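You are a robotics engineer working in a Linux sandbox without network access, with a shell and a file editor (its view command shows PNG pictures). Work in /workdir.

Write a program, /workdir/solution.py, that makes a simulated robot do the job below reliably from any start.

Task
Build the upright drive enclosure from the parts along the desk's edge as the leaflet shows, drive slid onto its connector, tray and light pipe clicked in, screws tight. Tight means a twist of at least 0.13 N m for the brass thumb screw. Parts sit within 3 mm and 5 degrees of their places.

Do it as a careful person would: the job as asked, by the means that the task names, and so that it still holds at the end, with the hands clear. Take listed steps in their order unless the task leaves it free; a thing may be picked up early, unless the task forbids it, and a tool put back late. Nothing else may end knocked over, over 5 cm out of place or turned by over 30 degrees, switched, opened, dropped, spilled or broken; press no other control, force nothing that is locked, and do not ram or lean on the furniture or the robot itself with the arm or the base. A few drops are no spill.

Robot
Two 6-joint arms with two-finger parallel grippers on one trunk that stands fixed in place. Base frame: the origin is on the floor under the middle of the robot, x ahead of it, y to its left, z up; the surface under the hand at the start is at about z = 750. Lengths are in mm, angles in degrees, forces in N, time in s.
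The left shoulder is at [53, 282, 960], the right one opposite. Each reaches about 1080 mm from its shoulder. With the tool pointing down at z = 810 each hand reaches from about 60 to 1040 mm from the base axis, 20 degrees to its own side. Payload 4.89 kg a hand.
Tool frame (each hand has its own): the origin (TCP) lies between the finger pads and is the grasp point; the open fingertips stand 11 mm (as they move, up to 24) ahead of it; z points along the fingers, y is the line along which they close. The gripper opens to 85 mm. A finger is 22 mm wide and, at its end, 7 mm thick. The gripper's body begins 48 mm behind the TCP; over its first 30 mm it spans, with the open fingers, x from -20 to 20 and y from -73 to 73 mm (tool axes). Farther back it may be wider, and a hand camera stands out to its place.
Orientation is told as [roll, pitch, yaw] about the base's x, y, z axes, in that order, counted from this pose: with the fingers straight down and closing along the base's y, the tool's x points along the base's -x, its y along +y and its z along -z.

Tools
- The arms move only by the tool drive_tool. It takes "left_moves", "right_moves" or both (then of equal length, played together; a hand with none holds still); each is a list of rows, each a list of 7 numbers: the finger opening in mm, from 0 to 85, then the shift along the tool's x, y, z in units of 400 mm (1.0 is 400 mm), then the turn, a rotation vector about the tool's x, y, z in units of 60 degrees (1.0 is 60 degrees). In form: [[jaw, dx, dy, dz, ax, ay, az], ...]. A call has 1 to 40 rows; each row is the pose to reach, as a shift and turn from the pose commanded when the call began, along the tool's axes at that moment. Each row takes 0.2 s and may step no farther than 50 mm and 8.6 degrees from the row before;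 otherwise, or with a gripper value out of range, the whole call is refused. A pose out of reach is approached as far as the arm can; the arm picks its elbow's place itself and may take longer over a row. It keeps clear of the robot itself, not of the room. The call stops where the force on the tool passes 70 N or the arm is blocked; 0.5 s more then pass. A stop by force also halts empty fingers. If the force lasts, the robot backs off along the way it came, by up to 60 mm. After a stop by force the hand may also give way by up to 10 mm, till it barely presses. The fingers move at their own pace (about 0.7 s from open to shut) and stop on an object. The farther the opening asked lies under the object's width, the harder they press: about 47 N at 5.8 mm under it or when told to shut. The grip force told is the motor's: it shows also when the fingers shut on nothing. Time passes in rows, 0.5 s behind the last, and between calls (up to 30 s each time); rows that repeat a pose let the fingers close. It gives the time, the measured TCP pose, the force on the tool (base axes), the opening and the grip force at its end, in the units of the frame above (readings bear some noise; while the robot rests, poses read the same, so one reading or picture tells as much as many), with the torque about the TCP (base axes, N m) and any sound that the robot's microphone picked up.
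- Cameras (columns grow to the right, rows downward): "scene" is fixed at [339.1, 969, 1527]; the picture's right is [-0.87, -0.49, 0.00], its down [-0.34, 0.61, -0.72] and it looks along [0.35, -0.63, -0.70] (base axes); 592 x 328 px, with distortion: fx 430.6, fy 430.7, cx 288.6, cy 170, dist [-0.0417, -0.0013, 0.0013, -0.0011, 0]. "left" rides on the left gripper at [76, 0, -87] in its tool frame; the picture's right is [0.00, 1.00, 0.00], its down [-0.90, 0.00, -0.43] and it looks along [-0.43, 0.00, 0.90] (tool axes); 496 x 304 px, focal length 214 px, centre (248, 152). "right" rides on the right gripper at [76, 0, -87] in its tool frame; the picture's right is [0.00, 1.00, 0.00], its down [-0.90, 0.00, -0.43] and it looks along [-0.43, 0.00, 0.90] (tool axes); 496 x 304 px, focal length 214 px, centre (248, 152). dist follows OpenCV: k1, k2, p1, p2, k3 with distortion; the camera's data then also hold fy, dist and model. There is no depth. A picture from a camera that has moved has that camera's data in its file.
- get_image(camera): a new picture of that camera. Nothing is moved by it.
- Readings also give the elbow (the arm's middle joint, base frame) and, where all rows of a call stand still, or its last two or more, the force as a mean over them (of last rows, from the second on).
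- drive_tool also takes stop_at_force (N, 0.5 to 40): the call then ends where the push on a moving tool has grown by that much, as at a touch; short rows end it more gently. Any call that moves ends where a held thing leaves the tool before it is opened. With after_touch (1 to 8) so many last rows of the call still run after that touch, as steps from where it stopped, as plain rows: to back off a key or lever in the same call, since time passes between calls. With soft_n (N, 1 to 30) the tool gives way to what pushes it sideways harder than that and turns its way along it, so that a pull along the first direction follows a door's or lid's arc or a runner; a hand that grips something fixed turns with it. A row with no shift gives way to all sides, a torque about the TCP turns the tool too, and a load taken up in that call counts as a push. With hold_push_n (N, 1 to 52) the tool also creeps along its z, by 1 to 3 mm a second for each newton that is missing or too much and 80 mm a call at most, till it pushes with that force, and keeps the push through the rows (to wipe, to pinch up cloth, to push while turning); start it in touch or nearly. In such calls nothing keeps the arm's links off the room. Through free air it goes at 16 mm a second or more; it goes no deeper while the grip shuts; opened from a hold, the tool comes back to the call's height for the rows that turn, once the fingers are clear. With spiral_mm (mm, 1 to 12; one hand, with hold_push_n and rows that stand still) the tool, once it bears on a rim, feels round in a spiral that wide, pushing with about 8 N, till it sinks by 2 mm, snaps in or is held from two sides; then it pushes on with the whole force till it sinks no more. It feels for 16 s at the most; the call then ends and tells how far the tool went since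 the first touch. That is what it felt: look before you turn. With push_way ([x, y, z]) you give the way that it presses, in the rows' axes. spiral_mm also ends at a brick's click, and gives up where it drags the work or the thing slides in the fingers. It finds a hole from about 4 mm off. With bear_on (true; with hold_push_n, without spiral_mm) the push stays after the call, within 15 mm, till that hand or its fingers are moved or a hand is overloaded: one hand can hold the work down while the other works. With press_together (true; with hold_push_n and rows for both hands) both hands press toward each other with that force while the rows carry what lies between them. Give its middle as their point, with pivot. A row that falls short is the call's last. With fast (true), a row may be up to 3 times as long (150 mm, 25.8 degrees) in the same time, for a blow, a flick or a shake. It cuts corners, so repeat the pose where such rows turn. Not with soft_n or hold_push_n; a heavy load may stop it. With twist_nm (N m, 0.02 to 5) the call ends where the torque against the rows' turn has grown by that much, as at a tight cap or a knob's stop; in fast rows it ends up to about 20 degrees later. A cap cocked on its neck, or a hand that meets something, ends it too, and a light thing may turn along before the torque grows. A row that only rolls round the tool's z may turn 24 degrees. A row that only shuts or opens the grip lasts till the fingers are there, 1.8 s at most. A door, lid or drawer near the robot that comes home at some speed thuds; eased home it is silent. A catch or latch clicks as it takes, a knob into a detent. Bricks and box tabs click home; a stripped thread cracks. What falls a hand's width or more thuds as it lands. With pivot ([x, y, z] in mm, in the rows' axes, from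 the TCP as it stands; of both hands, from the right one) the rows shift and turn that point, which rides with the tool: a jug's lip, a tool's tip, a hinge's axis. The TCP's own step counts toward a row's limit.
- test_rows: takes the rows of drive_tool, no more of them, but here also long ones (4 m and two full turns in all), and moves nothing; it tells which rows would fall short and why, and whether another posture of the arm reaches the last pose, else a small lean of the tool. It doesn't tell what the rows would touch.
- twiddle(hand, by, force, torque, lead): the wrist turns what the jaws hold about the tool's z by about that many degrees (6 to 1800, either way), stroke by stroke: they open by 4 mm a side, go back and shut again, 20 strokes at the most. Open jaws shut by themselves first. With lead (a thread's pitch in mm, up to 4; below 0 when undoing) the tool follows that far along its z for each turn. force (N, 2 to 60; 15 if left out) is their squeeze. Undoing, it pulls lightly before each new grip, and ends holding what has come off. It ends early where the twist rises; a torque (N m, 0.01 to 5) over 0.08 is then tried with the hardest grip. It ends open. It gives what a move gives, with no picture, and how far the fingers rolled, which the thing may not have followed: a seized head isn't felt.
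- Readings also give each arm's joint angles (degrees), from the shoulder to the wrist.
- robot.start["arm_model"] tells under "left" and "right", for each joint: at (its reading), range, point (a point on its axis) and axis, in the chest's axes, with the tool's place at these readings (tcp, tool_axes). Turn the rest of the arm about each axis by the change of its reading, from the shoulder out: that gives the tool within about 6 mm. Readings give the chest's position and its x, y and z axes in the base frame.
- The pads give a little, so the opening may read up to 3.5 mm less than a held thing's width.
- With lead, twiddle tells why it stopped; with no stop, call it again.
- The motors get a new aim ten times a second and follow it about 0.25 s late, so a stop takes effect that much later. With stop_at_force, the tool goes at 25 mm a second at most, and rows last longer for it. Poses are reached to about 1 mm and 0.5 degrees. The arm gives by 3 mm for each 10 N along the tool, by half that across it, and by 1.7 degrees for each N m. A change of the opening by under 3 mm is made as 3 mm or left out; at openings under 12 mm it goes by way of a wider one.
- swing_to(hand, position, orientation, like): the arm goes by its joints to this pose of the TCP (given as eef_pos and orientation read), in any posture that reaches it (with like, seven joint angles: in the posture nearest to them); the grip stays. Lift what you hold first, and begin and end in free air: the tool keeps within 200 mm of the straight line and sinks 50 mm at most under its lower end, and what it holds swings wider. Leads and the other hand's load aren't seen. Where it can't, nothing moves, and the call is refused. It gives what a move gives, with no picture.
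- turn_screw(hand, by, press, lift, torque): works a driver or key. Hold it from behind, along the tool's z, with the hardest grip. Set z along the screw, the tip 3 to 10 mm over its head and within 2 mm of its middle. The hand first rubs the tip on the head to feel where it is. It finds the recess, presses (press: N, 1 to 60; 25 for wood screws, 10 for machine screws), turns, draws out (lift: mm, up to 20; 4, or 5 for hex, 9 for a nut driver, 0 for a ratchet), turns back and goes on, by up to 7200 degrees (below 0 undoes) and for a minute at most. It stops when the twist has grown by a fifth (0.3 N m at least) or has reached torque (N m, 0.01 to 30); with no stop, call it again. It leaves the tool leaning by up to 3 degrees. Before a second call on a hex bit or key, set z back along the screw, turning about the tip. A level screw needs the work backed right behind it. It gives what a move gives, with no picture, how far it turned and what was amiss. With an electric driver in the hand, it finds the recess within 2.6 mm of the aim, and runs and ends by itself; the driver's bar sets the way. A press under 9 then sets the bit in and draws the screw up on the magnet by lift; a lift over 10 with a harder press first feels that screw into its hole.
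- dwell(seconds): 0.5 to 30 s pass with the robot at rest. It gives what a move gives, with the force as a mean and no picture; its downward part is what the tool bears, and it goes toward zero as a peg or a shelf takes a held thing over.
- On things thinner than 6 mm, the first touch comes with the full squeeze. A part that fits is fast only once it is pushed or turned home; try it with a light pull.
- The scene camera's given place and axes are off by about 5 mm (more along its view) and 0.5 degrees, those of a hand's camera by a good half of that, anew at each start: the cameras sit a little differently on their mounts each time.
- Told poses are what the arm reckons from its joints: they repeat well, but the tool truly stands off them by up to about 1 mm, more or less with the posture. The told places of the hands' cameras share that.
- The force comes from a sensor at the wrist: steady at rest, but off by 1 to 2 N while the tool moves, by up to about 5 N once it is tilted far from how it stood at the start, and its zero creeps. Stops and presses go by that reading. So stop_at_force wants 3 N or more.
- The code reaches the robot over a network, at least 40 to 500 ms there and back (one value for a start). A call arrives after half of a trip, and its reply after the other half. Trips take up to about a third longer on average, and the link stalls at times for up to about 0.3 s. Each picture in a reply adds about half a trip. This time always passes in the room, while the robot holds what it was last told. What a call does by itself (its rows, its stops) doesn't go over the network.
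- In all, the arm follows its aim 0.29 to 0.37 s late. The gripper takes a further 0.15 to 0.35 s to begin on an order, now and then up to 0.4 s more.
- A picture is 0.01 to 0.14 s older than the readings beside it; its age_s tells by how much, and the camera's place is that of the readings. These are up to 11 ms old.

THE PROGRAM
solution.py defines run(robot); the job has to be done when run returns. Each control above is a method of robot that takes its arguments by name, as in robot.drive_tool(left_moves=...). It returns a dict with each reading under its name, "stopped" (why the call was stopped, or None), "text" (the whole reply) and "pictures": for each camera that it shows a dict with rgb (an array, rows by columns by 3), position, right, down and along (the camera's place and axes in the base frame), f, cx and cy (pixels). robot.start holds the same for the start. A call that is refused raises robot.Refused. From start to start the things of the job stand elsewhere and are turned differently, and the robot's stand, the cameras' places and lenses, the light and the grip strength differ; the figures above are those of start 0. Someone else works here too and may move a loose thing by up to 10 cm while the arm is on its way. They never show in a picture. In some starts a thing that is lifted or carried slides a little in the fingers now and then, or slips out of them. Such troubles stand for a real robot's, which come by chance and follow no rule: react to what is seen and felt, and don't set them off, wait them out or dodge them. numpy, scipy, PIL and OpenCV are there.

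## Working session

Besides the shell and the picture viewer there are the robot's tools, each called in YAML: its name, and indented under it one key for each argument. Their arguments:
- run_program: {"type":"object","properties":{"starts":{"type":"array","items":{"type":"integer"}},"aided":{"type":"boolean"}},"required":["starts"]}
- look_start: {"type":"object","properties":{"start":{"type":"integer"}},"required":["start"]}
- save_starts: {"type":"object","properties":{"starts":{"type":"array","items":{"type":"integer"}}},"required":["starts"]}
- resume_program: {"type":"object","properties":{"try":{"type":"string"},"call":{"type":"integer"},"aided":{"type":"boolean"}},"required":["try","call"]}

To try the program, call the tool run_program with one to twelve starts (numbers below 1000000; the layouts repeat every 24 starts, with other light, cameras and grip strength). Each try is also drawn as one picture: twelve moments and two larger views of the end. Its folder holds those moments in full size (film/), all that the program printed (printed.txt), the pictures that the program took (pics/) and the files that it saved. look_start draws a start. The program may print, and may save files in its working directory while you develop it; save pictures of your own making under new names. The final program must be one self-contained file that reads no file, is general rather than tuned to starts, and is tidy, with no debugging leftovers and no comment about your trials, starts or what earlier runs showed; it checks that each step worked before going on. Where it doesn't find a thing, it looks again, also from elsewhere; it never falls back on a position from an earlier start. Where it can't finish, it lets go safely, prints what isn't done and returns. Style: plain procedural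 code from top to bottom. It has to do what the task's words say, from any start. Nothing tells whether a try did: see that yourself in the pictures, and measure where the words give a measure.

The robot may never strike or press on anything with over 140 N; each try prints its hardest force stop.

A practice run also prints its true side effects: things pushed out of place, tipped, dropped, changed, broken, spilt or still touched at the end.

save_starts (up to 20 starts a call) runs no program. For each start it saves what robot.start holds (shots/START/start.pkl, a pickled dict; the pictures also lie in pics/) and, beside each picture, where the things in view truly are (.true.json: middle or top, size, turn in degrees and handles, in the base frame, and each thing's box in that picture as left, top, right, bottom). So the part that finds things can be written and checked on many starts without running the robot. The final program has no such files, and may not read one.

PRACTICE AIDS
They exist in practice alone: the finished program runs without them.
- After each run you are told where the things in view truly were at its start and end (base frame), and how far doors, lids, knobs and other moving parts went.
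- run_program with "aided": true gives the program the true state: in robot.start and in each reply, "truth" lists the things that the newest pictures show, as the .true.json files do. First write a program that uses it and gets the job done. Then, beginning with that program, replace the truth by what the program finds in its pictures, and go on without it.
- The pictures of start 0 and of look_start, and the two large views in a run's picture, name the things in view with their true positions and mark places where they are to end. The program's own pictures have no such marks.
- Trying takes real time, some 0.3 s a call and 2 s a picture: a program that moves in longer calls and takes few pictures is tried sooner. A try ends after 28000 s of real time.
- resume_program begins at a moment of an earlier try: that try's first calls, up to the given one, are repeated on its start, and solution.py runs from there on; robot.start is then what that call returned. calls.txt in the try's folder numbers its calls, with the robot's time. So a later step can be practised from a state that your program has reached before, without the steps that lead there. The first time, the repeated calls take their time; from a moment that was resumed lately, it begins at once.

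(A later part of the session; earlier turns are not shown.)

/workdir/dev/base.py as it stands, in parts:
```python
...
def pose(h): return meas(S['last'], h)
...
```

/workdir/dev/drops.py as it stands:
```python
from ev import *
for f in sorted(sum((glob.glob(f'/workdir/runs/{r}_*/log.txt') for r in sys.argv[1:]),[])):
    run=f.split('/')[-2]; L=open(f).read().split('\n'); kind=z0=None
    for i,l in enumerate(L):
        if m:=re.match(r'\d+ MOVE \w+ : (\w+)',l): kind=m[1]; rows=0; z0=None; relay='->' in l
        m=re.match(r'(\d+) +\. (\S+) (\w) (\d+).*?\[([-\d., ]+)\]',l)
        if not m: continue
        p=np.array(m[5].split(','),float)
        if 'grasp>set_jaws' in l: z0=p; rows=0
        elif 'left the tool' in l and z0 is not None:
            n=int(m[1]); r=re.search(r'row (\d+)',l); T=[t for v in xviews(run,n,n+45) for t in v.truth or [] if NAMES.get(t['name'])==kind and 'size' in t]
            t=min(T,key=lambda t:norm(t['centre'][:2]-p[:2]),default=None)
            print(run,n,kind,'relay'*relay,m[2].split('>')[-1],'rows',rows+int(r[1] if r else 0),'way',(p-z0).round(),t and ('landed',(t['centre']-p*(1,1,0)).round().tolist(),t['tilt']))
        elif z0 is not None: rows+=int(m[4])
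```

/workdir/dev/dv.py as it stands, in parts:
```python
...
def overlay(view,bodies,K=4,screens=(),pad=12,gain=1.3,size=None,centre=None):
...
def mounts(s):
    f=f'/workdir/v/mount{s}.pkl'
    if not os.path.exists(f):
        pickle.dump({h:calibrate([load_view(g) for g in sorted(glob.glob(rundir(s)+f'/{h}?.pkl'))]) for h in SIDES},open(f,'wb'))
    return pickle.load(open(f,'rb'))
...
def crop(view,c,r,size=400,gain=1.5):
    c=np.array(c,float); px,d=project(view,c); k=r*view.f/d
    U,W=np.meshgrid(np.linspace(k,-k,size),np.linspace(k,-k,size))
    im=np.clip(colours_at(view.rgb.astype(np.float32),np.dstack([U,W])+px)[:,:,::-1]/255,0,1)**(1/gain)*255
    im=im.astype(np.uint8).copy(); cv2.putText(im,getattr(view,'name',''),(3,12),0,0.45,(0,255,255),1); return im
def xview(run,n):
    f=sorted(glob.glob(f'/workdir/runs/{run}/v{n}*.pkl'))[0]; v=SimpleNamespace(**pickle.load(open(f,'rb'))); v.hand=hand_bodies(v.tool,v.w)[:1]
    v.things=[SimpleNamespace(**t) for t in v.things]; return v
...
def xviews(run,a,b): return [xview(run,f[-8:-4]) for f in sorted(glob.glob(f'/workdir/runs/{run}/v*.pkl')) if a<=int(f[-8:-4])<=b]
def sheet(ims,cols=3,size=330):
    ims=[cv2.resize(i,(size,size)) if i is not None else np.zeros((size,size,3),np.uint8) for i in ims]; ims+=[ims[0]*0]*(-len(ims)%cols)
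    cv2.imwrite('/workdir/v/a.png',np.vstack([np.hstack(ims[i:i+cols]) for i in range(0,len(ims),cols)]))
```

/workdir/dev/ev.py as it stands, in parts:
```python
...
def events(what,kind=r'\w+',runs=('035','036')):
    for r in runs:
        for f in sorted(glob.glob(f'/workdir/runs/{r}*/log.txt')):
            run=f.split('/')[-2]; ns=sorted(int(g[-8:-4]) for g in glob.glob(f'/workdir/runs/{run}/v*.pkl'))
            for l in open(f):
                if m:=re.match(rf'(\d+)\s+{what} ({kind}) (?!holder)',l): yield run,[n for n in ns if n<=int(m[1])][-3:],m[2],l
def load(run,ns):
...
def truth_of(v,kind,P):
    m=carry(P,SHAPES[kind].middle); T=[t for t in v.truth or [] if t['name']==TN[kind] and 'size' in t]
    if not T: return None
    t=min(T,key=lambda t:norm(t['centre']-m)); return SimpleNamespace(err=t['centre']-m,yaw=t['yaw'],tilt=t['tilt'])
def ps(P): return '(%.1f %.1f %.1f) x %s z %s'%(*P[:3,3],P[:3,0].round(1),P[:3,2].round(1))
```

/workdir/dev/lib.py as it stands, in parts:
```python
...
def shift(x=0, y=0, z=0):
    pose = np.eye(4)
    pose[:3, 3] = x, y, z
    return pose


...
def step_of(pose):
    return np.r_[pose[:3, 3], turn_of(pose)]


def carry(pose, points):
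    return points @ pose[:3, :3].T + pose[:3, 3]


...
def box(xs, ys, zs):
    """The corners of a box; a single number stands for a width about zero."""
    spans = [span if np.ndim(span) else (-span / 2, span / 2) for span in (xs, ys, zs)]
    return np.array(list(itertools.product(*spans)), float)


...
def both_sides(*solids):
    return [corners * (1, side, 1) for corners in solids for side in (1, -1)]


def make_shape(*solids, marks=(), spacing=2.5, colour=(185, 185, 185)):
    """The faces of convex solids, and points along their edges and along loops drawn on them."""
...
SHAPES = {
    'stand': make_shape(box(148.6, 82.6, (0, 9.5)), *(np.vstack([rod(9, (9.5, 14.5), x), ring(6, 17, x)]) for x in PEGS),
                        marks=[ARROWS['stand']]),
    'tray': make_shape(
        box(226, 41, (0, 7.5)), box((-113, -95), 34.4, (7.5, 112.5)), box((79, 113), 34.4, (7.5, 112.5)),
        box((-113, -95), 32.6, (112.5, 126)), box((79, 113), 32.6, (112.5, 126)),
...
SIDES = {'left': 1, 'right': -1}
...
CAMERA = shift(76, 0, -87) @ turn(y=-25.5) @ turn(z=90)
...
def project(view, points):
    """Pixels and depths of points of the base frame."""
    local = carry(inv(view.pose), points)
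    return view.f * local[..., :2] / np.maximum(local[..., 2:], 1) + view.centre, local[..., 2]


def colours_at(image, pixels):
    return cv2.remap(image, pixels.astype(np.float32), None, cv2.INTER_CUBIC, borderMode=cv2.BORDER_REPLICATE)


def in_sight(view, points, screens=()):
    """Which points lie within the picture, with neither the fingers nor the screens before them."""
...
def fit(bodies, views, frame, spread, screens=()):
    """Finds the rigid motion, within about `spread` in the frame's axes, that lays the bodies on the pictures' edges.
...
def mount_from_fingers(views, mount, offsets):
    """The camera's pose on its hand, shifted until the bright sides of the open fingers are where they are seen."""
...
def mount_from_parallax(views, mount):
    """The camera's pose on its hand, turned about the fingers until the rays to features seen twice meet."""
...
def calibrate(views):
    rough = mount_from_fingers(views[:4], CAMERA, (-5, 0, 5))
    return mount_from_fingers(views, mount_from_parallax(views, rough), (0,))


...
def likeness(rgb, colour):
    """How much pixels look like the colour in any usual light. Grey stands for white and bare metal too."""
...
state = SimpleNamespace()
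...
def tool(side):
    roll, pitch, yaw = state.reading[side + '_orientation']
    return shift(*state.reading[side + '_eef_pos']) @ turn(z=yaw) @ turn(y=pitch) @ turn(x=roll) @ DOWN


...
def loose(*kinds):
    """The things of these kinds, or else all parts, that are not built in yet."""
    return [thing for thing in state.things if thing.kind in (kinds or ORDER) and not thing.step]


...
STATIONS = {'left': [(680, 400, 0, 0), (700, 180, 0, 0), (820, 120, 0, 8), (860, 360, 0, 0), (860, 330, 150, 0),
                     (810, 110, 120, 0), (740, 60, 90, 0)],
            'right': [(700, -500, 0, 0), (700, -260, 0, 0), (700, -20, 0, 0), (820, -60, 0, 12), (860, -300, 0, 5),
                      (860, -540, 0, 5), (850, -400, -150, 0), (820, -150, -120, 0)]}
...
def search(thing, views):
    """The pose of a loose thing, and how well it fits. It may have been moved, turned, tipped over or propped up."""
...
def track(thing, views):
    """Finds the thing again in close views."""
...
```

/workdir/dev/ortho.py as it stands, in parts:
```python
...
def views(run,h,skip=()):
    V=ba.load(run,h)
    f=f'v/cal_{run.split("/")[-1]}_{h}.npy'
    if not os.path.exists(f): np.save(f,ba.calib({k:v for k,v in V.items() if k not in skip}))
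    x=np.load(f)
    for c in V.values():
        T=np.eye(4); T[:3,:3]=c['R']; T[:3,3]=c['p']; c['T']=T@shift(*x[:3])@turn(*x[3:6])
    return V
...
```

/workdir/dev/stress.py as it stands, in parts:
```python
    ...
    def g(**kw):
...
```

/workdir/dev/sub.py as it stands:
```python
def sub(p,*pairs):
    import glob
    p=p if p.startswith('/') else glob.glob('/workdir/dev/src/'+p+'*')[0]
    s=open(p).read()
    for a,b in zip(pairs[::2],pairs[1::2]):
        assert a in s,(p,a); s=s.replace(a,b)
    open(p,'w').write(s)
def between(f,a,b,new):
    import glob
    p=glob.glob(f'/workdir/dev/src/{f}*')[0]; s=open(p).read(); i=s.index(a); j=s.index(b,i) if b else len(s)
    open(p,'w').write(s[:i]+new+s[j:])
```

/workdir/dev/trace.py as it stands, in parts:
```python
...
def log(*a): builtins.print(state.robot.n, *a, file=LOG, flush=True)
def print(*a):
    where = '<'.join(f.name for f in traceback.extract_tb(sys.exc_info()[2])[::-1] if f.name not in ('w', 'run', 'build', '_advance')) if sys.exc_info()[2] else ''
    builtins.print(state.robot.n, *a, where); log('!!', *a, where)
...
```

View /workdir/v/a.png

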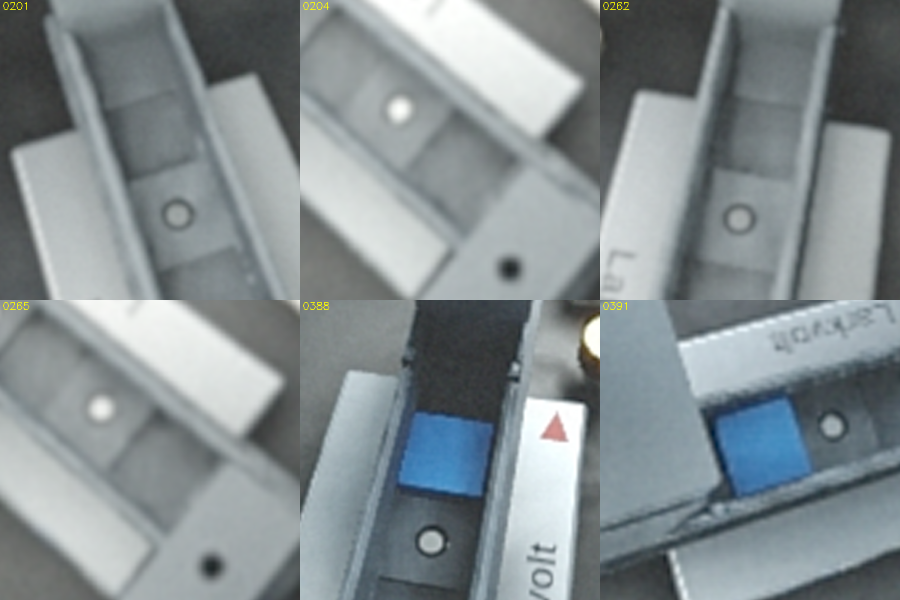

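```bash
cd /workdir; cat > dev/t_tint.py <<'E'
from ev import *
import collections
def tint(kind,pose,V):
    t=SimpleNamespace(kind=kind,pose=pose); c=carry(pose,SHAPES[kind].solids[0]); top=c[c[:,2]>c[:,2].max()-14].mean(0)
    spots=top+box(4,4,(-1,-1))[::2]
    return [float(likeness(colours_at(v.rgb,project(v,spots)[0][None]),SHAPES[kind].colour).mean()) for v in V]
R=collections.defaultdict(list)
for what in 'misfit','track':
  for run,ns,k,l in events(what,'pad|wedge|rail|screw|board',('035','036','039','040','044')):
    m=re.search(r'TRUE-mid \[([^\]]*)\]',l)
    err=norm(np.array(m[1].split(),float)) if m else 99
    V=load(run,ns[-2:])
    if what=='track':
        a=list(map(float,re.findall(r'-?\d+\.\d*',l.split('(')[1].split(')')[0])))
        try: nxt=xview(run,'%04d'%min(n for n in (int(g[-8:-4]) for g in glob.glob(f'runs/{run}/v*.pkl')) if n>ns[-1]))
        except ValueError: continue
        c=[t for t in nxt.things if t.kind==k and norm(t.pose[:3,3]-a[:3])<0.3]
        if not c: continue
        P=c[0].pose
    else:
        c=[t for t in state.things if t.kind==k and t.step]; ctr=V[-1].tool[:3,3]
        P=min(c,key=lambda t:norm(np.cross(t.pose[:3,3]-ctr,V[-1].tool[:3,2]))).pose
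    R[what,k,err<9].append((round(max(tint(k,P,V)),2),run[1:3]+'_'+run[9:],ns[-1]))
for key in sorted(R): print(key,len(R[key]),sorted(R[key],reverse=not key[2])[:7])
E
dev/py dev/t_tint.py
```

```text
('misfit', 'board', np.True_) 45 [(0.72, '35_9', 465), (0.86, '39_15', 380), (0.9, '36_13', 700), (0.9, '39_21', 488), (0.9, '40_47', 334), (0.92, '36_23', 348), (0.93, '44_51', 578)]
('misfit', 'pad', np.False_) 8 [(0.99, '40_47', 168), (0.43, '35_2', 488), (0.39, '35_2', 475), (0.04, '35_2', 508), (0.03, '44_51', 291), (0.03, '44_51', 223), (0.02, '44_51', 271)]
('misfit', 'pad', np.True_) 207 [(0.38, '40_33', 203), (0.46, '40_33', 187), (0.5, '35_9', 290), (0.5, '44_57', 273), (0.63, '44_57', 254), (0.94, '36_13', 206), (0.94, '39_13', 276)]
('misfit', 'rail', np.True_) 42 [(0.92, '44_68', 922), (0.94, '36_13', 837), (0.95, '36_14', 512), (0.97, '36_17', 569), (0.97, '39_21', 631), (0.97, '40_29', 506), (0.98, '36_19', 476)]
('misfit', 'wedge', np.True_) 43 [(0.67, '36_12', 532), (0.72, '40_28', 427), (0.77, '44_65', 521), (0.82, '40_38', 432), (0.85, '44_57', 767), (0.87, '39_19', 548), (0.88, '36_16', 501)]
('track', 'board', np.False_) 15 [(0.6, '39_23', 390), (0.51, '39_23', 436), (0.49, '39_23', 428), (0.17, '39_23', 477), (0.03, '44_64', 679), (0.02, '44_66', 476), (0.02, '44_66', 435)]
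('track', 'board', np.True_) 71 [(0.01, '44_68', 508), (0.01, '44_68', 512), (0.01, '44_68', 566), (0.27, '36_13', 618), (0.4, '36_13', 592), (0.47, '36_13', 641), (0.48, '36_13', 649)]
('track', 'pad', np.False_) 23 [(1.0, '39_15', 37), (0.99, '44_63', 259), (0.99, '40_36', 294), (0.99, '40_33', 148), (0.99, '39_19', 326), (0.98, '44_63', 495), (0.98, '44_63', 454)]
('track', 'pad', np.True_) 241 [(0.65, '36_13', 155), (0.74, '39_13', 184), (0.74, '44_70', 313), (0.86, '39_13', 60), (0.87, '40_26', 176), (0.88, '40_48', 287), (0.92, '36_13', 64)]
('track', 'rail', np.True_) 74 [(0.54, '44_51', 790), (0.78, '40_48', 607), (0.89, '36_13', 805), (0.89, '36_16', 43), (0.91, '44_51', 824), (0.92, '40_48', 592), (0.93, '44_64', 43)]
('track', 'screw', np.False_) 13 [(1.0, '40_48', 765), (0.99, '40_48', 769), (0.99, '35_0', 616), (0.98, '44_64', 674), (0.96, '40_48', 825), (0.96, '40_48', 760), (0.95, '40_48', 829)]
('track', 'screw', np.True_) 129 [(0.62, '35_0', 690), (0.68, '44_57', 893), (0.7, '39_20', 567), (0.73, '40_48', 874), (0.77, '40_35', 794), (0.77, '40_48', 734), (0.78, '40_48', 596)]
('track', 'wedge', np.False_) 7 [(0.94, '44_56', 469), (0.11, '44_56', 582), (0.01, '44_56', 497), (0.01, '44_56', 479), (0.01, '44_56', 474), (0.0, '44_56', 544), (0.0, '44_56', 535)]
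('track', 'wedge', np.True_) 56 [(0.35, '36_13', 774), (0.65, '35_11', 430), (0.94, '36_18', 464), (0.94, '40_48', 503), (0.95, '40_38', 399), (0.95, '44_51', 702), (0.95, '44_68', 865)]
```

```bash
cd /workdir; dev/lg 044_start53 130 330 'MOVE|!!|FORCED|track|misfit|confirm' | cut -c1-200; dev/lg 044_start53 150 163 ' \. '
```

```text
141 MOVE pad : pad (691.2 -136.0 752.5 yaw 27.9 up [0. 0.]) right z [ 0.1 0. -1. ] at [ 0.6 0. 31.4] 
146 track tray 0.43 moved [ 0.7 -2.7 -1.6 -0.1 0.1 0.1] (835.7 -132.5 760.3 yaw -70.6 up [ 0.8 -0.3]) TRUE-mid [ 2.3 0.5 -0.3] yaw -70 tilt 0
151 track pad 0.80 moved [ -4. -0.9 -0.7 -0. 0. -179.7] (688.1 -138.7 751.9 yaw -151.9 up [ 0. -0.]) TRUE-mid [ 1.9 -0.3 -1.9] yaw -62 tilt 0
153 confirm pad True [ 1.4 0.6 0.4 -0. 0. -0. ] 0.74 [ 1.9 0.8 -0.4 0. -0. -0.2] 0.83 [-0. -0.1 -0. 0. -0. -0.1] 0.69
162 !! Setback: the pad is not squarely between the jaws. grasp<pick_up<advance<advance<<genexpr>
204 track pad 0.63 moved [ -3.4 0.1 -2. 0. -0. 179.7] (685.3 -63.0 752.6 yaw -148.9 up [ 0. -0.]) TRUE-mid [ 1.7 1. -2.6] yaw -59 tilt 0
204 MOVE pad : pad (767.7 -202.4 751.6 yaw 36.6 up [0. 0.]) right z [ 0.1 0. -1. ] at [ 0.6 0. 31.4] 
208 track tray 0.40 moved [ 0.6 -3.5 -2.1 -0. 0. -0. ] (836.1 -131.7 763.6 yaw -70.5 up [0.1 0.8]) TRUE-mid [ 2.8 0.9 -3.6] yaw -70 tilt 0
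212 track pad 0.72 moved [ -3.8 0. 1.2 -0. -0. -179.3] (764.6 -204.6 752.8 yaw -142.7 up [ 0. -0.]) TRUE-mid [ 1.4 -0.4 -2.8] yaw -143 tilt 0
214 confirm pad True [ 0.3 0.2 0.1 -0. 0. 0. ] 0.77 [ 0.6 0.4 -0.5 0. 0. 0.1] 0.81 [0.1 0.1 0.2 0. 0. 0.1] 0.72
217 !! Setback: the pad is not squarely between the jaws. grasp<pick_up<advance<advance<<genexpr>
257 track pad 0.74 moved [-3.7 0.4 2.3 0. -0. -0.3] (764.1 -201.9 752.6 yaw 36.1 up [0. 0.]) TRUE-mid [ 0.9 -0.1 -2.6] yaw -144 tilt 0
257 MOVE pad : pad (764.1 -201.9 752.6 yaw 36.1 up [0. 0.]) right z [ 0.1 0. -1. ] at [ 0.6 0. 31.4] 
261 track tray 0.41 moved [ 0.8 -4.2 -1.5 -0. 0.1 0. ] (835.7 -131.9 763.4 yaw -70.4 up [0.1 0.8]) TRUE-mid [ 3.2 1.1 -3.4] yaw -70 tilt 0
266 track pad 0.67 moved [-1.2 0.3 -0. 0. -0. 0.1] (762.9 -202.4 752.5 yaw 36.2 up [0. 0.]) TRUE-mid [ 2.1 0.4 -2.5] yaw -144 tilt 0
269 confirm pad True [ 1.5 0.5 0.5 -0. 0. -0. ] 0.75 [ 2. 0.7 -0.3 0. -0. -0.1] 0.83 [ 0.1 -0.3 -0. 0. -0. -0.1] 0.54
273 !! Setback: something has slipped from the right hand. drive<set_jaws<grasp<pick_up<advance<advance<<genexpr>
313 track pad 0.67 moved [-4. -0.1 1. 0. -0. 0.2] (771.8 -211.7 752.7 yaw 38.4 up [0. 0.]) TRUE-mid [ 1.2 -0.3 -2.7] yaw -142 tilt 0
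313 MOVE pad : pad (771.8 -211.7 752.7 yaw 38.4 up [0. 0.]) right z [ 0.1 0. -1. ] at [ 0.6 0. 31.4] 
317 track tray 0.41 moved [ 1. -0.5 0. -0. -0. 0.1] (836.0 -132.0 763.5 yaw -70.4 up [0.1 0.7]) TRUE-mid [ 2.8 1.1 -3.5] yaw -70 tilt 0
321 track pad 0.62 moved [ -0.3 0.5 -0.3 -0. 0. -90.2] (771.3 -211.5 752.5 yaw -51.8 up [0. 0.]) TRUE-mid [ 1.7 -0.5 -2.5] yaw -142 tilt 0
323 confirm pad True [ 0.6 0. 0.3 -0. 0. 0. ] 0.77 [ 1. 0.2 -0.2 0. -0. 0.3] 0.79 [ 0.3 -0.2 0.3 0. 0. 0. ] 0.58
326 !! Setback: something has slipped from the right hand. drive<set_jaws<grasp<pick_up<advance<advance<<genexpr>
330 !! Not fitted: pad pad pad board drive wedge rail sleeve screw screw pipe. 
150 . inspect>travel>g r 25 [677.1 -142.6 821.0] [-12.5 8.9 148.8] F [-1.0 0.7 -0.6] w 85.1
152 . grasp>travel>g r 28 [693.3 -135.6 827.3] [-0.1 8.3 28.2] F [-0.9 -0.1 0.3] w 36.5
154 . grasp>settle>g r 3 [691.1 -137.4 813.3] [-0.1 8.3 28.2] F [-0.7 0.1 0.0] w 36.5
155 . grasp>feel>g r 8 [687.1 -138.8 783.8] [0.1 7.8 28.3] F [-0.6 -0.3 0.5] w 36.5
156 . grasp>settle>g r 1 [687.1 -138.7 782.7] [0.1 7.8 28.3] F [-0.9 -0.2 0.4] w 36.5
157 . grasp>settle>g r 1 [688.1 -139.0 783.5] [0.1 7.8 28.3] F [-1.1 -0.2 -0.1] w 36.5
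158 . grasp>settle>g r 1 [687.6 -139.5 783.7] [0.1 7.8 28.3] F [-0.5 -0.2 0.2] w 36.5
159 . grasp>settle>g r 1 [686.8 -138.5 782.4] [0.1 7.8 28.3] F [-1.1 0.1 0.1] w 36.5
160 . grasp>settle>g r 1 [688.5 -138.7 783.7] [0.1 7.8 28.3] F [-1.1 -0.2 -0.3] w 36.5
161 . grasp>settle>g r 1 [687.7 -139.3 783.7] [0.1 7.8 28.3] F [-1.0 -0.1 -0.3] w 36.5
162 . grasp>set_jaws>g r 4 [687.3 -138.9 783.6] [0.1 7.8 27.8] F [-0.6 -0.4 0.3] w 0.0
163 . let_go>set_jaws>g r 4 [687.3 -138.9 783.6] [0.1 7.8 27.8] F [-1.4 -0.6 0.3] w 12.2
```

```bash
cd /workdir; cat > /tmp/a.py <<'E'
from ev import *
sides = make_shape(*both_sides(box((7, 11.4), (43.75, 49), (-26.5, 7.3))), spacing=1)
for f in sorted(glob.glob('runs/0[34][5690]*/log.txt')+glob.glob('runs/044*/log.txt')):
    run=f.split('/')[1]; g=sorted(glob.glob(f'runs/{run}/mark_*_stand.pkl'))
    if not g: continue
    d=pickle.load(open(g[0],'rb'))
    print(run[1:3]+'_'+run[9:],*[step_of(inv(CAMERA)@d['mounts'][s]).round(1) for s in SIDES]) if run[:3]=='044' else 0
run='044_start53'; d=pickle.load(open(sorted(glob.glob(f'runs/{run}/mark_*_stand.pkl'))[0],'rb'))
V=[v for v in xviews(run,0,40) if v.side=='right'][:8]; ims=[]
for v in V[0],V[3],V[6]:
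    v.pose=v.tool@d['mounts']['right']; v.hand=[]
    for y in 46,-46: ims.append(overlay(v,[(sides,v.tool)],K=3,pad=55,centre=carry(v.tool,np.array([9,y,-10])),gain=1.1))
sheet(ims[::2]+ims[1::2],3,330)
E
dev/py /tmp/a.py
```

```text
44_49 [ 1.3 -0.7 -3.8 -0.  -0.2  0.1] [ 0.4  0.5  3.7  0.2 -0.1  0.2]
44_51 [-0.6  1.3 -0.5 -0.1 -0.1 -0.4] [-1.9 -1.9  1.  -0.2  0.1 -0.3]
44_53 [-0.   0.8 -3.3 -0.  -0.3  0.1] [ 3.2 -2.7  9.  -0.5 -0.  -0. ]
44_54 [-1.5 -1.6 -4.9  0.3  0.2  0.2] [ 1.8  0.7  5.2  0.3  0.  -0.3]
44_56 [ 1.5 -1.3 -0.3  0.1  0.   0.1] [ 3.6  1.3 -1.2 -0.1 -0.3  0.2]
44_57 [-0.1  0.2 -2.   0.3  0.3  0. ] [-2.6  2.4  1.3  0.6 -0.3 -0. ]
44_63 [ 0.9  3.   2.4 -0.   0.  -0.1] [-1.  -2.5  1.9  0.  -0.2  0.1]
44_64 [ 1.9 -2.  -1.   0.  -0.   0.1] [-2.5  2.1  3.5 -0.2 -0.3 -0. ]
44_65 [ 0.1 -0.9  0.9  0.   0.2 -0.2] [-1.2 -0.4  6.6  0.2  0.1 -0.1]
44_66 [ 3.2 -1.1  1.1  0.3  0.1 -0. ] [-1.2 -0.8  5.6 -0.1  0.2  0.1]
44_68 [-0.1  0.3  0.1  0.1  0.1 -0.1] [ 0.9 -0.5  2.  -0.   0.  -0.1]
44_70 [-0.9 -0.2 -2.5 -0.1  0.  -0.1] [ 3.3 -0.6  2.2 -0.1  0.3 -0. ]
```

View /workdir/v/a.png

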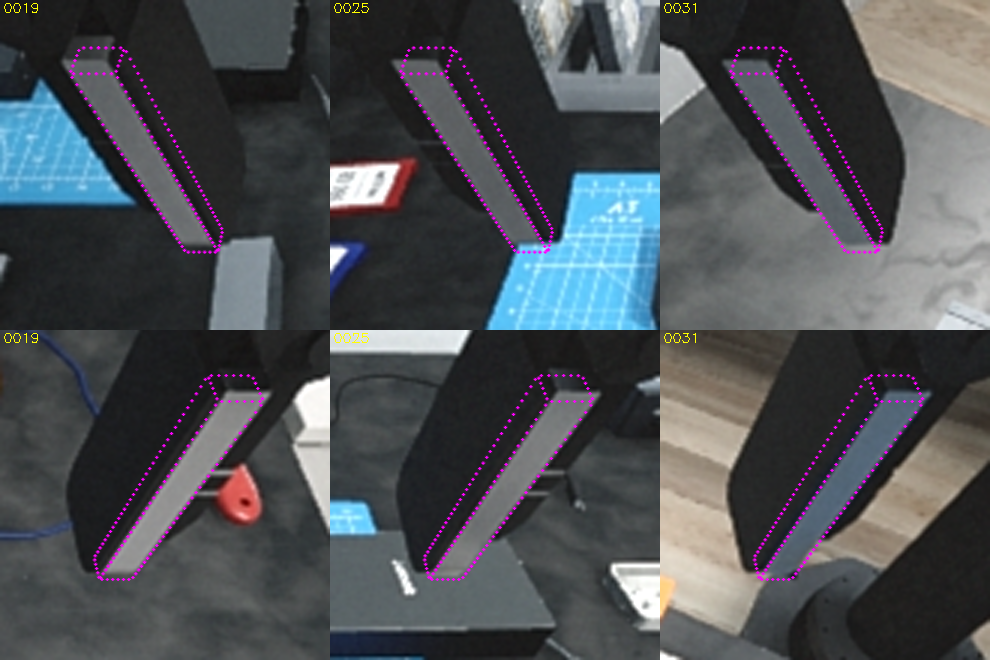

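```bash
cd /workdir; cat > /tmp/a.py <<'E'
from ev import *
S1 = make_shape(*both_sides(box((7, 11.4), (43.75, 49), (-26.5, 7.3))), spacing=1)
S2 = make_shape(*both_sides(box((7, 11.4), (43.75, 49), (-26.5, 7.3))), spacing=0.4)
keep=(abs(S2.along[:,1])>.9)&(S2.points[:,0]>11)|(abs(S2.along[:,2])>.9)&(S2.points[:,0]>11)&(np.arange(len(S2.points))%4==0)
S2.points,S2.along,S2.normals,S2.rounded=S2.points[keep],S2.along[keep],S2.normals[:,keep],S2.rounded[keep]
for run,side in ('044_start53','right'),('044_start65','right'),('044_start54','left'),('044_start66','right'):
    d=pickle.load(open(sorted(glob.glob(f'runs/{run}/mark_*_stand.pkl'))[0],'rb'))
    V=[v for v in xviews(run,0,40) if v.side==side][:len(STATIONS[side])]; m=d['mounts'][side]
    F=[SimpleNamespace(**{**vars(v),'pose':m,'hand':[]}) for v in V]
    for S in S1,S2:
        out=[]
        for z in range(-8,9,2):
            g=shift(z=z); mo,ma=fit([(S,g)],F,g,(1,1,1,.001,.001,.001)); out.append('%.1f:%.2f'%((mo@g)[2,3],ma))
        print(run[-2:],*out)
E
dev/py /tmp/a.py
```

```text
53 -7.2:0.35 -7.1:0.35 -1.8:0.43 -1.7:0.43 -1.7:0.43 2.3:0.34 2.5:0.34 5.0:0.31 8.1:0.28
53 -8.0:0.37 -1.8:0.63 -1.8:0.63 -1.8:0.63 -1.8:0.63 -1.8:0.63 -1.8:0.63 4.4:0.39 7.6:0.35
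65 -8.1:0.30 -5.5:0.34 -5.4:0.35 -0.0:0.46 0.0:0.46 0.0:0.46 3.9:0.36 4.0:0.36 8.2:0.30
65 -8.1:0.37 -6.2:0.39 -0.0:0.73 -0.0:0.73 0.0:0.73 0.0:0.73 0.0:0.73 6.2:0.40 8.4:0.37
54 -7.9:0.34 -5.3:0.38 -5.2:0.38 -0.0:0.50 0.0:0.50 0.0:0.50 0.1:0.50 4.2:0.38 8.4:0.32
54 -8.0:0.40 -6.5:0.41 -0.1:0.76 -0.1:0.76 -0.1:0.76 -0.0:0.76 -0.0:0.76 -0.0:0.76 8.8:0.39
66 -5.7:0.35 -5.3:0.37 -5.3:0.36 -0.0:0.48 -0.0:0.48 0.0:0.48 3.9:0.38 3.9:0.38 7.4:0.33
66 -8.1:0.38 -5.2:0.41 -0.0:0.75 -0.0:0.75 0.0:0.75 0.0:0.75 0.0:0.75 5.1:0.44 8.1:0.39
```

```bash
cd /workdir; cat > /tmp/e.py <<'E'
import sys; sys.path.insert(0,'/workdir/dev')
from sub import sub, between
sub('10','spacing=2.5, colour','spacing=2.5, most=999, colour','axis=1) / spacing).astype(int)','axis=1) / spacing).astype(int).clip(max=most)')
sub('35','''    sides = make_shape(*both_sides(box((7, 11.4), (43.75, 49), (-26.5, 7.3))), spacing=1)
''','','fit([(sides, guess)]','fit([(FINGER_SIDES, guess)]',
'''    rough = mount_from_fingers(views[:4], CAMERA, (-5, 0, 5))
    return mount_from_fingers(views, mount_from_parallax(views, rough), (0,))''',
'''    rough = mount_from_fingers(views, mount_from_fingers(views[::2], CAMERA, (-5, 0, 5)), (-1, 1))
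    return mount_from_fingers(views, mount_from_parallax(views, rough), (-1, 1))''')
sub('20','''WRIST = make''','''FINGER_SIDES = make_shape(*both_sides(np.vstack([box((11.4, 11.4), (43.75, 49), (-26.5, 7.3)), (5, 51, -2)])),
                          spacing=0.4, most=20)
WRIST = make''')
E
dev/py /tmp/e.py; cat > dev/t_cal.py <<'E'
from ev import *
i=int(sys.argv[1]); D=[]
for f in sorted(glob.glob('runs/0[34][5690]*/log.txt')+glob.glob('runs/044*/log.txt'))[i::2]:
    run=f.split('/')[1]; g=sorted(glob.glob(f'runs/{run}/mark_*_stand.pkl'))
    if not g: continue
    d=pickle.load(open(g[0],'rb')); A=xviews(run,0,40)
    for side in SIDES:
        V=[v for v in A if v.side==side][:len(STATIONS[side])]; t0=time.time()
        m=calibrate(V); e=step_of(inv(d['mounts'][side])@m)
        F=[SimpleNamespace(**{**vars(v),'pose':m,'hand':[]}) for v in V]; ma=fit([(FINGER_SIDES,np.eye(4))],F,np.eye(4),(.1,.1,.1,.001,.001,.001))[1]
        D.append(np.r_[e,ma,time.time()-t0])
        if norm(e[:3])>.5 or ma<.6: print(run,side,D[-1],flush=True)
print(np.median(D,axis=0),np.percentile(abs(np.array(D)),90,axis=0))
E
dev/py dev/t_cal.py 0 > /tmp/c0 2>&1 & dev/py dev/t_cal.py 1 > /tmp/c1 2>&1; wait; cat /tmp/c0 /tmp/c1
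```

```text
[-0.   -0.02  0.02 -0.    0.   -0.    0.75  3.92] [0.01 0.05 0.09 0.   0.   0.   0.79 4.51]
044_start53 right [ 0.58  0.22  1.2   0.61 -0.35 -0.03  0.73  4.47]
[-0.   -0.02  0.02 -0.   -0.   -0.    0.74  3.93] [0.01 0.05 0.09 0.   0.   0.   0.77 4.48]
```

```bash
cd /workdir; cat > /tmp/e.py <<'E'
import sys; sys.path.insert(0,'/workdir/dev')
from sub import sub, between
sub('70','''        if state.mounts[side] is CAMERA:
            state.mounts[side] = calibrate(seen)
''','''        state.mounts[side] = calibrate(seen)
''','The first ones also calibrate','They also calibrate')
E
dev/py /tmp/e.py; cat > /tmp/a.py <<'E'
from ev import *
run='044_start53'
m=calibrate([v for v in xviews(run,0,40) if v.side=='right'][:8]); m2=calibrate([v for v in xviews(run,163,204) if v.side=='right'][:8]); print(step_of(inv(m)@m2))
for n in 151,212,257:
    ns=[int(v.name) for v in xviews(run,0,n)][-2:]; V=load(run,ns)
    for v in V: v.pose=v.tool@m
    t=min(loose('pad'),key=lambda t:norm(t.pose[:2,3]-V[-1].tool[:2,3])); track(t,V); print(ps(t.pose),truth_of(V[-1],'pad',t.pose))
E
dev/py /tmp/a.py
for s in 54:500:560 64:540:580 66:310:352; do IFS=: read a b c <<< $s; echo == $a; dev/lg 044_start$a $b $c 'MOVE|!!|FORCED|track|travel' | tail -7 | cut -c1-170; done
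```

```text
[ 0.04 -0.13 -0.36 -0.07 -0.01  0.01]
(689.2 -138.4 749.6) x [ 0.5 -0.9 -0. ] z [-0. -0.  1.] namespace(err=array([ 0.8 , -0.57,  0.4 ]), yaw=-62.0, tilt=0)
(765.3 -204.6 749.9) x [-0.8 -0.6  0. ] z [-0.  0.  1.] namespace(err=array([ 0.69, -0.42,  0.09]), yaw=-143.0, tilt=0)
(764.5 -202.1 750.0) x [ 0.6 -0.8  0. ] z [-0. -0.  1.] namespace(err=array([0.49, 0.06, 0.04]), yaw=-144.0, tilt=0)
== 54
550 . fit_in>travel>g r 3 [752.1 -261.5 935.0] [0.2 -1.4 86.1] F [0.1 -1.0 1.1] w 0.0
550 !! Setback: something has slipped from the right hand. drive<travel<fit_in<advance<advance<<genexpr>
554 . rest>travel>g r 1 [752.5 -263.2 979.8] [0.2 -1.4 86.1] F [-0.3 -0.6 0.4] w 11.9
555 . rest>travel>g r 34 [451.0 -471.0 1080.8] [0.0 0.1 0.4] F [1.2 -0.5 0.7] w 85.1
556 . overview>travel>g l 23 [679.7 426.1 1059.7] [0.1 -0.1 0.2] F [-0.6 0.0 -0.2] w 85.1
558 . overview>travel>g l 15 [699.7 204.6 1060.4] [0.1 -0.1 0.2] F [0.1 0.1 -0.6] w 85.1
560 . overview>travel>g l 14 [819.8 144.1 1059.4] [-0.1 -7.5 -0.2] F [-0.3 -0.1 -0.5] w 85.1
== 64
565 track board 0.57 moved [-0.3 -0.5 -1.6 -0.4 -0.2 1.5] (743.5 -218.9 752.6 yaw -92.5 up [-2.1 -0.3]) TRUE-mid [ 0.1 -0. 1.3] yaw -3 tilt 87
566 . grasp>travel>g r 13 [744.1 -218.4 901.8] [0.3 -1.9 87.6] F [-0.6 -0.1 0.5] w 42.3
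574 FORCED DROP board
575 . fit_in>travel>g r 23 [759.7 -54.1 908.4] [0.4 -1.1 95.3] F [-0.6 0.3 0.0] w 39.5 heard: thud thud
576 . fit_in>travel>g r 3 [759.6 -54.0 908.4] [0.4 -1.1 95.3] F [-0.7 0.2 0.1] w 0.0 heard: thud
576 !! Setback: something has slipped from the right hand. drive<travel<fit_in<advance<advance<<genexpr>
580 . rest>travel>g r 1 [760.0 -54.8 953.8] [0.4 -1.1 95.3] F [-0.5 0.3 0.0] w 11.9
== 66
333 track board 0.56 moved [-0.9 0.9 -1.2 -0.2 1.1 0.5] (707.3 -276.9 752.8 yaw -90.1 up [-3.1 -0.4]) TRUE-mid [-0.7 0.7 1.1] yaw 0 tilt 87
334 . grasp>travel>g r 19 [708.1 -278.7 901.7] [0.2 -3.3 90.0] F [0.2 -1.2 -0.7] w 41.4
346 FORCED DROP board
347 . fit_in>travel>g r 6 [726.6 -258.9 939.7] [0.8 -2.5 89.9] F [-0.2 -0.4 -0.2] w 39.6
348 . fit_in>travel>g r 3 [726.5 -258.9 940.1] [1.1 -2.2 89.9] F [0.0 -0.7 -0.5] w 0.0 heard: thud
348 !! Setback: something has slipped from the right hand. drive<travel<fit_in<advance<advance<<genexpr>
352 . rest>travel>g r 1 [727.3 -260.9 985.4] [1.1 -2.2 89.9] F [0.1 -0.6 -0.2] w 11.8
```

```bash
cd /workdir; dev/lg 044_start49 270 520 'MOVE|!!|FORCED|track|misfit' | cut -c1-170; echo; dev/lg 044_start63 150 560 'MOVE|!!|FORCED|track pad|misfit' | cut -c1-170
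```

```text
280 MOVE pad : pad (706.1 49.4 749.3 yaw 38.0 up [0. 0.]) right z [ 0.1 0. -1. ] at [ 0.6 0. 31.4] 
285 track tray 0.52 moved [-0.9 -0.7 0.1 -0. 0.1 -0.1] (829.4 -94.3 759.1 yaw -90.3 up [-0. -0.1]) TRUE-mid [0.5 0.3 0.9] yaw -90 tilt 0
290 track pad 0.79 moved [ 0.1 -0.1 -0.5 -0. -0. -179.9] (706.3 49.4 748.8 yaw -141.9 up [-0. 0.]) TRUE-mid [-0.3 -0.4 1.2] yaw 38 tilt 0
321 track tray 0.61 moved [0.1 0.2 0.1 0.1 0. 0. ] (829.6 -94.4 759.1 yaw -90.3 up [-0. -0.]) TRUE-mid [0.3 0.5 0.9] yaw -90 tilt 0
321 misfit pad [-0.4 -0.3 -0.3 -0. -0.1 0. ] ['.35' '.73'] [ 5.4 -0.2 -0.6 -0.4 -2.1 0. ] 0.80 TRUE-mid [0.1 0.7 0.8] yaw 90 tilt 0
328 MOVE pad : pad (901.9 -177.0 749.0 yaw 46.3 up [ 0. -0.]) right z [-0.1 0. -1. ] at [-0.6 0. 31.4] 
333 track tray 0.64 moved [-0.1 0.1 -0.1 0. -0. -0. ] (829.7 -94.3 759.0 yaw -90.3 up [-0. 0.]) TRUE-mid [0.3 0.4 1. ] yaw -90 tilt 0
337 track pad 0.83 moved [-0.2 -0.2 -0.4 0. -0. 89.7] (901.9 -177.2 748.6 yaw 136.0 up [ 0. -0.]) TRUE-mid [0.1 0.2 1.4] yaw 46 tilt 0
346 FORCED DROP pad
348 !! Setback: something has slipped from the right hand. drive<travel<fit_in<advance<advance<<genexpr>
390 track pad 0.52 moved [-17.3 -12.3 1.4 1. 1.1 140.6] (878.1 -173.4 751.3 yaw 107.0 up [0. 0.]) TRUE-mid [ 0.9 -0.6 5.7] yaw 106 tilt 140
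394 track pad 0.47 moved [ 0.4 -0.3 0. 0. 0. 179.7] (878.2 -172.9 751.4 yaw -73.3 up [0. 0.]) TRUE-mid [ 0.8 -1.1 5.6] yaw 106 tilt 140
394 !! Setback: the pad offers no hold. plan_sweep<any_plan<next_move<advance<advance<<genexpr>
432 track pad 0.45 moved [-0. 0.1 -0. 0. 0. 89.8] (878.4 -172.9 751.4 yaw 16.5 up [-0. 0.]) TRUE-mid [ 0.6 -1.1 5.6] yaw 106 tilt 140
432 !! Setback: the pad offers no hold. plan_sweep<any_plan<next_move<advance<advance<<genexpr>
473 track pad 0.48 moved [ 0. -0. 0. -0. 0. -0.] (1010.1 262.6 742.2 yaw -0.9 up [-0. 0.]) TRUE-mid [ -66.1 -109.6 7.8] yaw 97 tilt 0
473 MOVE pad : sleeve (880.5 200.6 750.2 yaw -92.3 up [-0.2 0.2]) right z [-0.6 0. -0.8] at [ 82. 0. 114.4] -> (880.0 -400.0 750.0 yaw -90.0 up [0. 0.])
480 track sleeve 0.81 moved [-0.4 0.4 -1.6 -0. -0.1 0. ] (881.0 201.1 748.6 yaw -92.3 up [-0.1 0.2]) TRUE-mid [0.2 0.1 1.4] yaw -92 tilt 0
496 MOVE pad : pad (943.4 152.6 749.5 yaw 7.2 up [-0. 0.]) left z [ 0.3 0. -1. ] at [ 0.7 0. 32.2] 
504 track tray 0.58 moved [ 0.6 0.1 0.4 0.1 -0. -0.1] (829.6 -95.0 759.7 yaw -90.3 up [-0. 0.]) TRUE-mid [0.4 1. 0.3] yaw -90 tilt 0
508 track pad 0.78 moved [ 0.1 -0.1 0. -0. -0. 179.8] (943.5 152.5 749.5 yaw -173.0 up [-0. -0.]) TRUE-mid [0.5 0.5 0.5] yaw 97 tilt 0

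150 MOVE pad : pad (693.3 -152.2 749.8 yaw 13.3 up [0. 0.]) right z [ 0.1 0. -1. ] at [ 0.6 0. 31.4] 
159 track pad 0.78 moved [ 0.1 -0.2 0.4 0. 0. -179.9] (693.4 -152.4 750.2 yaw -166.5 up [-0. -0.]) TRUE-mid [-0.4 0.4 -0.2] yaw -76 tilt 0
168 !! Setback: something has slipped from the right hand. drive<travel<fit_in<advance<advance<<genexpr>
209 track pad 0.08 moved [ 0. -0. 0. -0. -0. -0.] (697.2 -140.7 750.2 yaw -160.7 up [-0.5 -0.5]) TRUE-mid [ 226.9 -163.2 -0.2] yaw 0 tilt 0
209 MOVE pad : pad (697.2 -140.7 750.2 yaw -160.7 up [-0.5 -0.5]) right z [ 0.1 0. -1. ] at [ 0.6 0. 31.4] 
217 track pad 0.07 moved [ 0. -0. 0. -0. -0. -0.] (697.2 -140.7 750.2 yaw -160.7 up [-0.5 -0.5]) TRUE-mid [ 226.9 -163.2 -0.2] yaw 0 tilt 0
217 !! Setback: the pad is not where it was. track<track<inspect<pick_up<advance<advance<<genexpr>
259 track pad 0.43 moved [ 0. -0. 0. 0. 0. 0.] (1010.1 262.9 742.9 yaw -0.8 up [-0. 0.]) TRUE-mid [ -86.1 -566.9 7.1] yaw 0 tilt 0
259 MOVE pad : pad (792.0 -492.0 750.0 yaw 0.0 up [0. 0.]) right z [ 0.1 0. -1. ] at [ 0.6 0. 31.4] 
270 track pad 0.77 moved [ 0.3 0.2 0.6 -0. 0. 179.6] (792.3 -491.8 750.6 yaw 179.6 up [-0. 0.]) TRUE-mid [-0.3 -0.2 -0.6] yaw -90 tilt 0
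306 misfit pad [ 2.5 0.2 1.6 -0.8 -12.4 0.1] ['.49' '.75'] [ 2.5 0.2 1.6 -0.8 -12.4 0.1] 0.76 TRUE-mid [-0.2 3.9 1.6] yaw 0 tilt 12
323 misfit pad [ 1. 0.2 1.3 1.8 -11. 0.5] ['.28' '.64'] [ 1. 0.2 1.3 1.8 -11. 0.5] 0.78 TRUE-mid [-0.2 1.6 1.5] yaw 2 tilt 11
341 misfit pad [-0.1 0. -0.4 -0. -0.1 -0. ] ['.28' '.69'] [ 5.6 0.1 -1. -1.4 -1.1 -0.1] 0.76 TRUE-mid [ 0.3 0. -0.7] yaw 1 tilt 0
353 MOVE pad : pad (924.0 -304.0 750.0 yaw 0.0 up [0. 0.]) right z [-0.1 0. -1. ] at [-0.6 0. 31.4] 
363 track pad 0.78 moved [ 0.3 -0.2 -0.1 0. 0. -0.1] (924.3 -304.2 749.9 yaw -0.1 up [-0. 0.]) TRUE-mid [-0.3 0.2 0.1] yaw 0 tilt 0
398 misfit pad [-0.2 -0.2 -0.3 -0. 0.1 -0. ] ['.26' '.74'] [-0.2 -0.2 -0.4 -0.5 0.8 -0.2] 0.75 TRUE-mid [-0.2 -0.4 -0.7] yaw 91 tilt 0
409 !! Setback: the pad offers no hold. plan_sweep<any_plan<next_move<advance<advance<<genexpr>
450 track pad 0.42 moved [ 0. -0. 0. 0. -0. -0.] (1011.6 -163.1 742.6 yaw 0.5 up [-0. -0.]) TRUE-mid [-286.6 158.1 21.4] yaw 1 tilt 0
450 MOVE pad : pad (1011.6 -163.1 742.6 yaw 0.5 up [-0. -0.]) right z [ 0.5 0.3 -0.8] at [ 17.5 -26.2 22.4] -> (921.6 -55.8 742.6 yaw 0.5 up [-0. -0.])
454 track pad 0.42 moved [ 0. -0. 0. 0. -0. -0.] (1011.6 -163.1 742.6 yaw 0.5 up [-0. -0.]) TRUE-mid [-286.6 158.1 21.4] yaw 1 tilt 0
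454 !! Setback: the pad is not where it was. track<track<inspect<sweep<advance<advance<<genexpr>
495 track pad 0.47 moved [ 0. 0. 0. 0. -0. -0.] (1010.2 38.3 743.1 yaw -0.5 up [-0. -0.]) TRUE-mid [-285.2 -43.3 20.9] yaw 1 tilt 0
495 !! Setback: the pad offers no hold. plan_sweep<any_plan<next_move<advance<advance<<genexpr>
536 track pad 0.43 moved [124.2 -13.2 16.1 0. -0. 3.1] (1132.2 47.9 761.8 yaw 2.4 up [0. 0.]) TRUE-mid [-407.2 -52.9 2.2] yaw 1 tilt 0
536 !! Setback: the pad offers no hold. plan_sweep<any_plan<next_move<advance<advance<<genexpr>
538 !! Not fitted: pad board drive wedge rail sleeve screw screw pipe. 
```

```bash
cd /workdir; cat > /tmp/a.py <<'E'
from ev import *
V=xviews('044_start63',409,446)[:15]
ims=[crop(v,(725,-5,764),70) for v in V if in_sight(v,np.array([[725,-5,764.]]))[0]][:10]
ims+=[crop(v,(879,-174,762),40) for v in xviews('044_start49',388,394)[-2:]]
sheet(ims,4,250)
for t in V[-1].things: print(t.kind,ps(t.pose)) if norm(t.pose[:2,3]-(725,-5))<160 else 0
E
dev/py /tmp/a.py
```

```text
tray (723.8 56.7 760.6) x [-0.  1.  0.] z [ 0. -0.  1.]
stand (723.8 56.7 749.6) x [-0.  1.  0.] z [ 0. -0.  1.]
rail holder (802.0 -10.1 750.0) x [-0.  1.  0.] z [0. 0. 1.]
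pad (723.2 96.4 764.7) x [ 0. -1. -0.] z [ 0. -0.  1.]
pad (724.7 -5.0 764.5) x [ 0. -1. -0.] z [ 0. -0.  1.]
```

```bash
cd /workdir; cat > /tmp/a.py <<'E'
from ev import *
S=set()
for v in xviews('044_start63',168,540):
    for t in v.truth or []:
        if t['name']=='damper pad' and 'size' in t: S.add(tuple(t['centre']))
print(S)
E
dev/py /tmp/a.py; ls runs/044_start63 | grep -v pkl; dev/lg 044_start63 160 170; dev/py dev/drops.py 044 2>&1 | tail -30 | cut -c1-150
```

```text
{(792.0, -492.0, 755.0), (724.0, -4.0, 803.0), (924.0, -304.0, 755.0), (723.0, 97.0, 803.0), (724.0, -1.0, 771.0), (723.0, 96.0, 769.0), (725.0, -5.0, 769.0), (724.0, -3.0, 771.0), (173.0, -10.0, 58.0)}
calls.txt
film
film.png
log.txt
pics
printed.txt
solution.py
160 . grasp>travel>g r 18 [698.4 -150.9 826.3] [-0.4 8.2 13.5] F [-0.8 -1.1 0.8] w 35.8
161 confirm pad True [-0. -0.1 -0. 0. -0. 0. ] 0.87 [ 0. -0.1 -0.2 0. -0. 0.2] 0.87 [-0. -0. 0. 0. -0. 0.1] 0.81
162 . grasp>settle>g r 4 [697.5 -151.8 811.2] [-0.4 8.2 13.6] F [0.0 -0.9 0.5] w 35.8
163 . grasp>settle>g r 1 [696.6 -150.9 811.4] [-0.4 8.2 13.6] F [-0.1 -1.3 0.7] w 35.8
164 . grasp>feel>g r 8 [693.3 -152.7 781.9] [-0.1 7.8 13.6] F [-0.8 -1.1 0.7] w 35.8
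165 . grasp>settle>g r 1 [693.3 -152.6 781.9] [-0.1 7.8 13.6] F [-1.1 -1.3 0.6] w 35.8
166 . grasp>set_jaws>g r 4 [692.8 -151.7 782.0] [0.3 8.0 13.7] F [-0.8 -1.1 0.8] w 22.7
167 . <genexpr>>pick_up>g r 8 [692.4 -152.8 816.8] [0.3 8.0 13.6] F [-0.4 -0.3 0.2] w 22.7
168 . fit_in>travel>g r 31 [696.5 -141.2 855.2] [0.5 7.4 19.4] F [-0.5 -1.8 0.4] w 0.0 stop 4: the held thing left the tool
168 !! Setback: something has slipped from the right hand. drive<travel<fit_in<advance<advance<<genexpr>
169 . free_hands>set_jaws>g r 4 [696.6 -141.2 854.8] [0.5 7.5 19.4] F [-0.1 -1.9 0.8] w 0.0 heard: thud
170 . let_go>set_jaws>g r 4 [696.6 -141.2 854.8] [0.5 7.5 19.4] F [-0.4 -1.9 0.7] w 12.2
044_start49 185 tray  g rows 46 way [-50. 305.  24.] ('landed', [-0.0, 11.0, 824.0], 0)
044_start63 168 pad  g rows 12 way [ 4. 10. 73.] ('landed', [228.0, -163.0, 755.0], 0)
```

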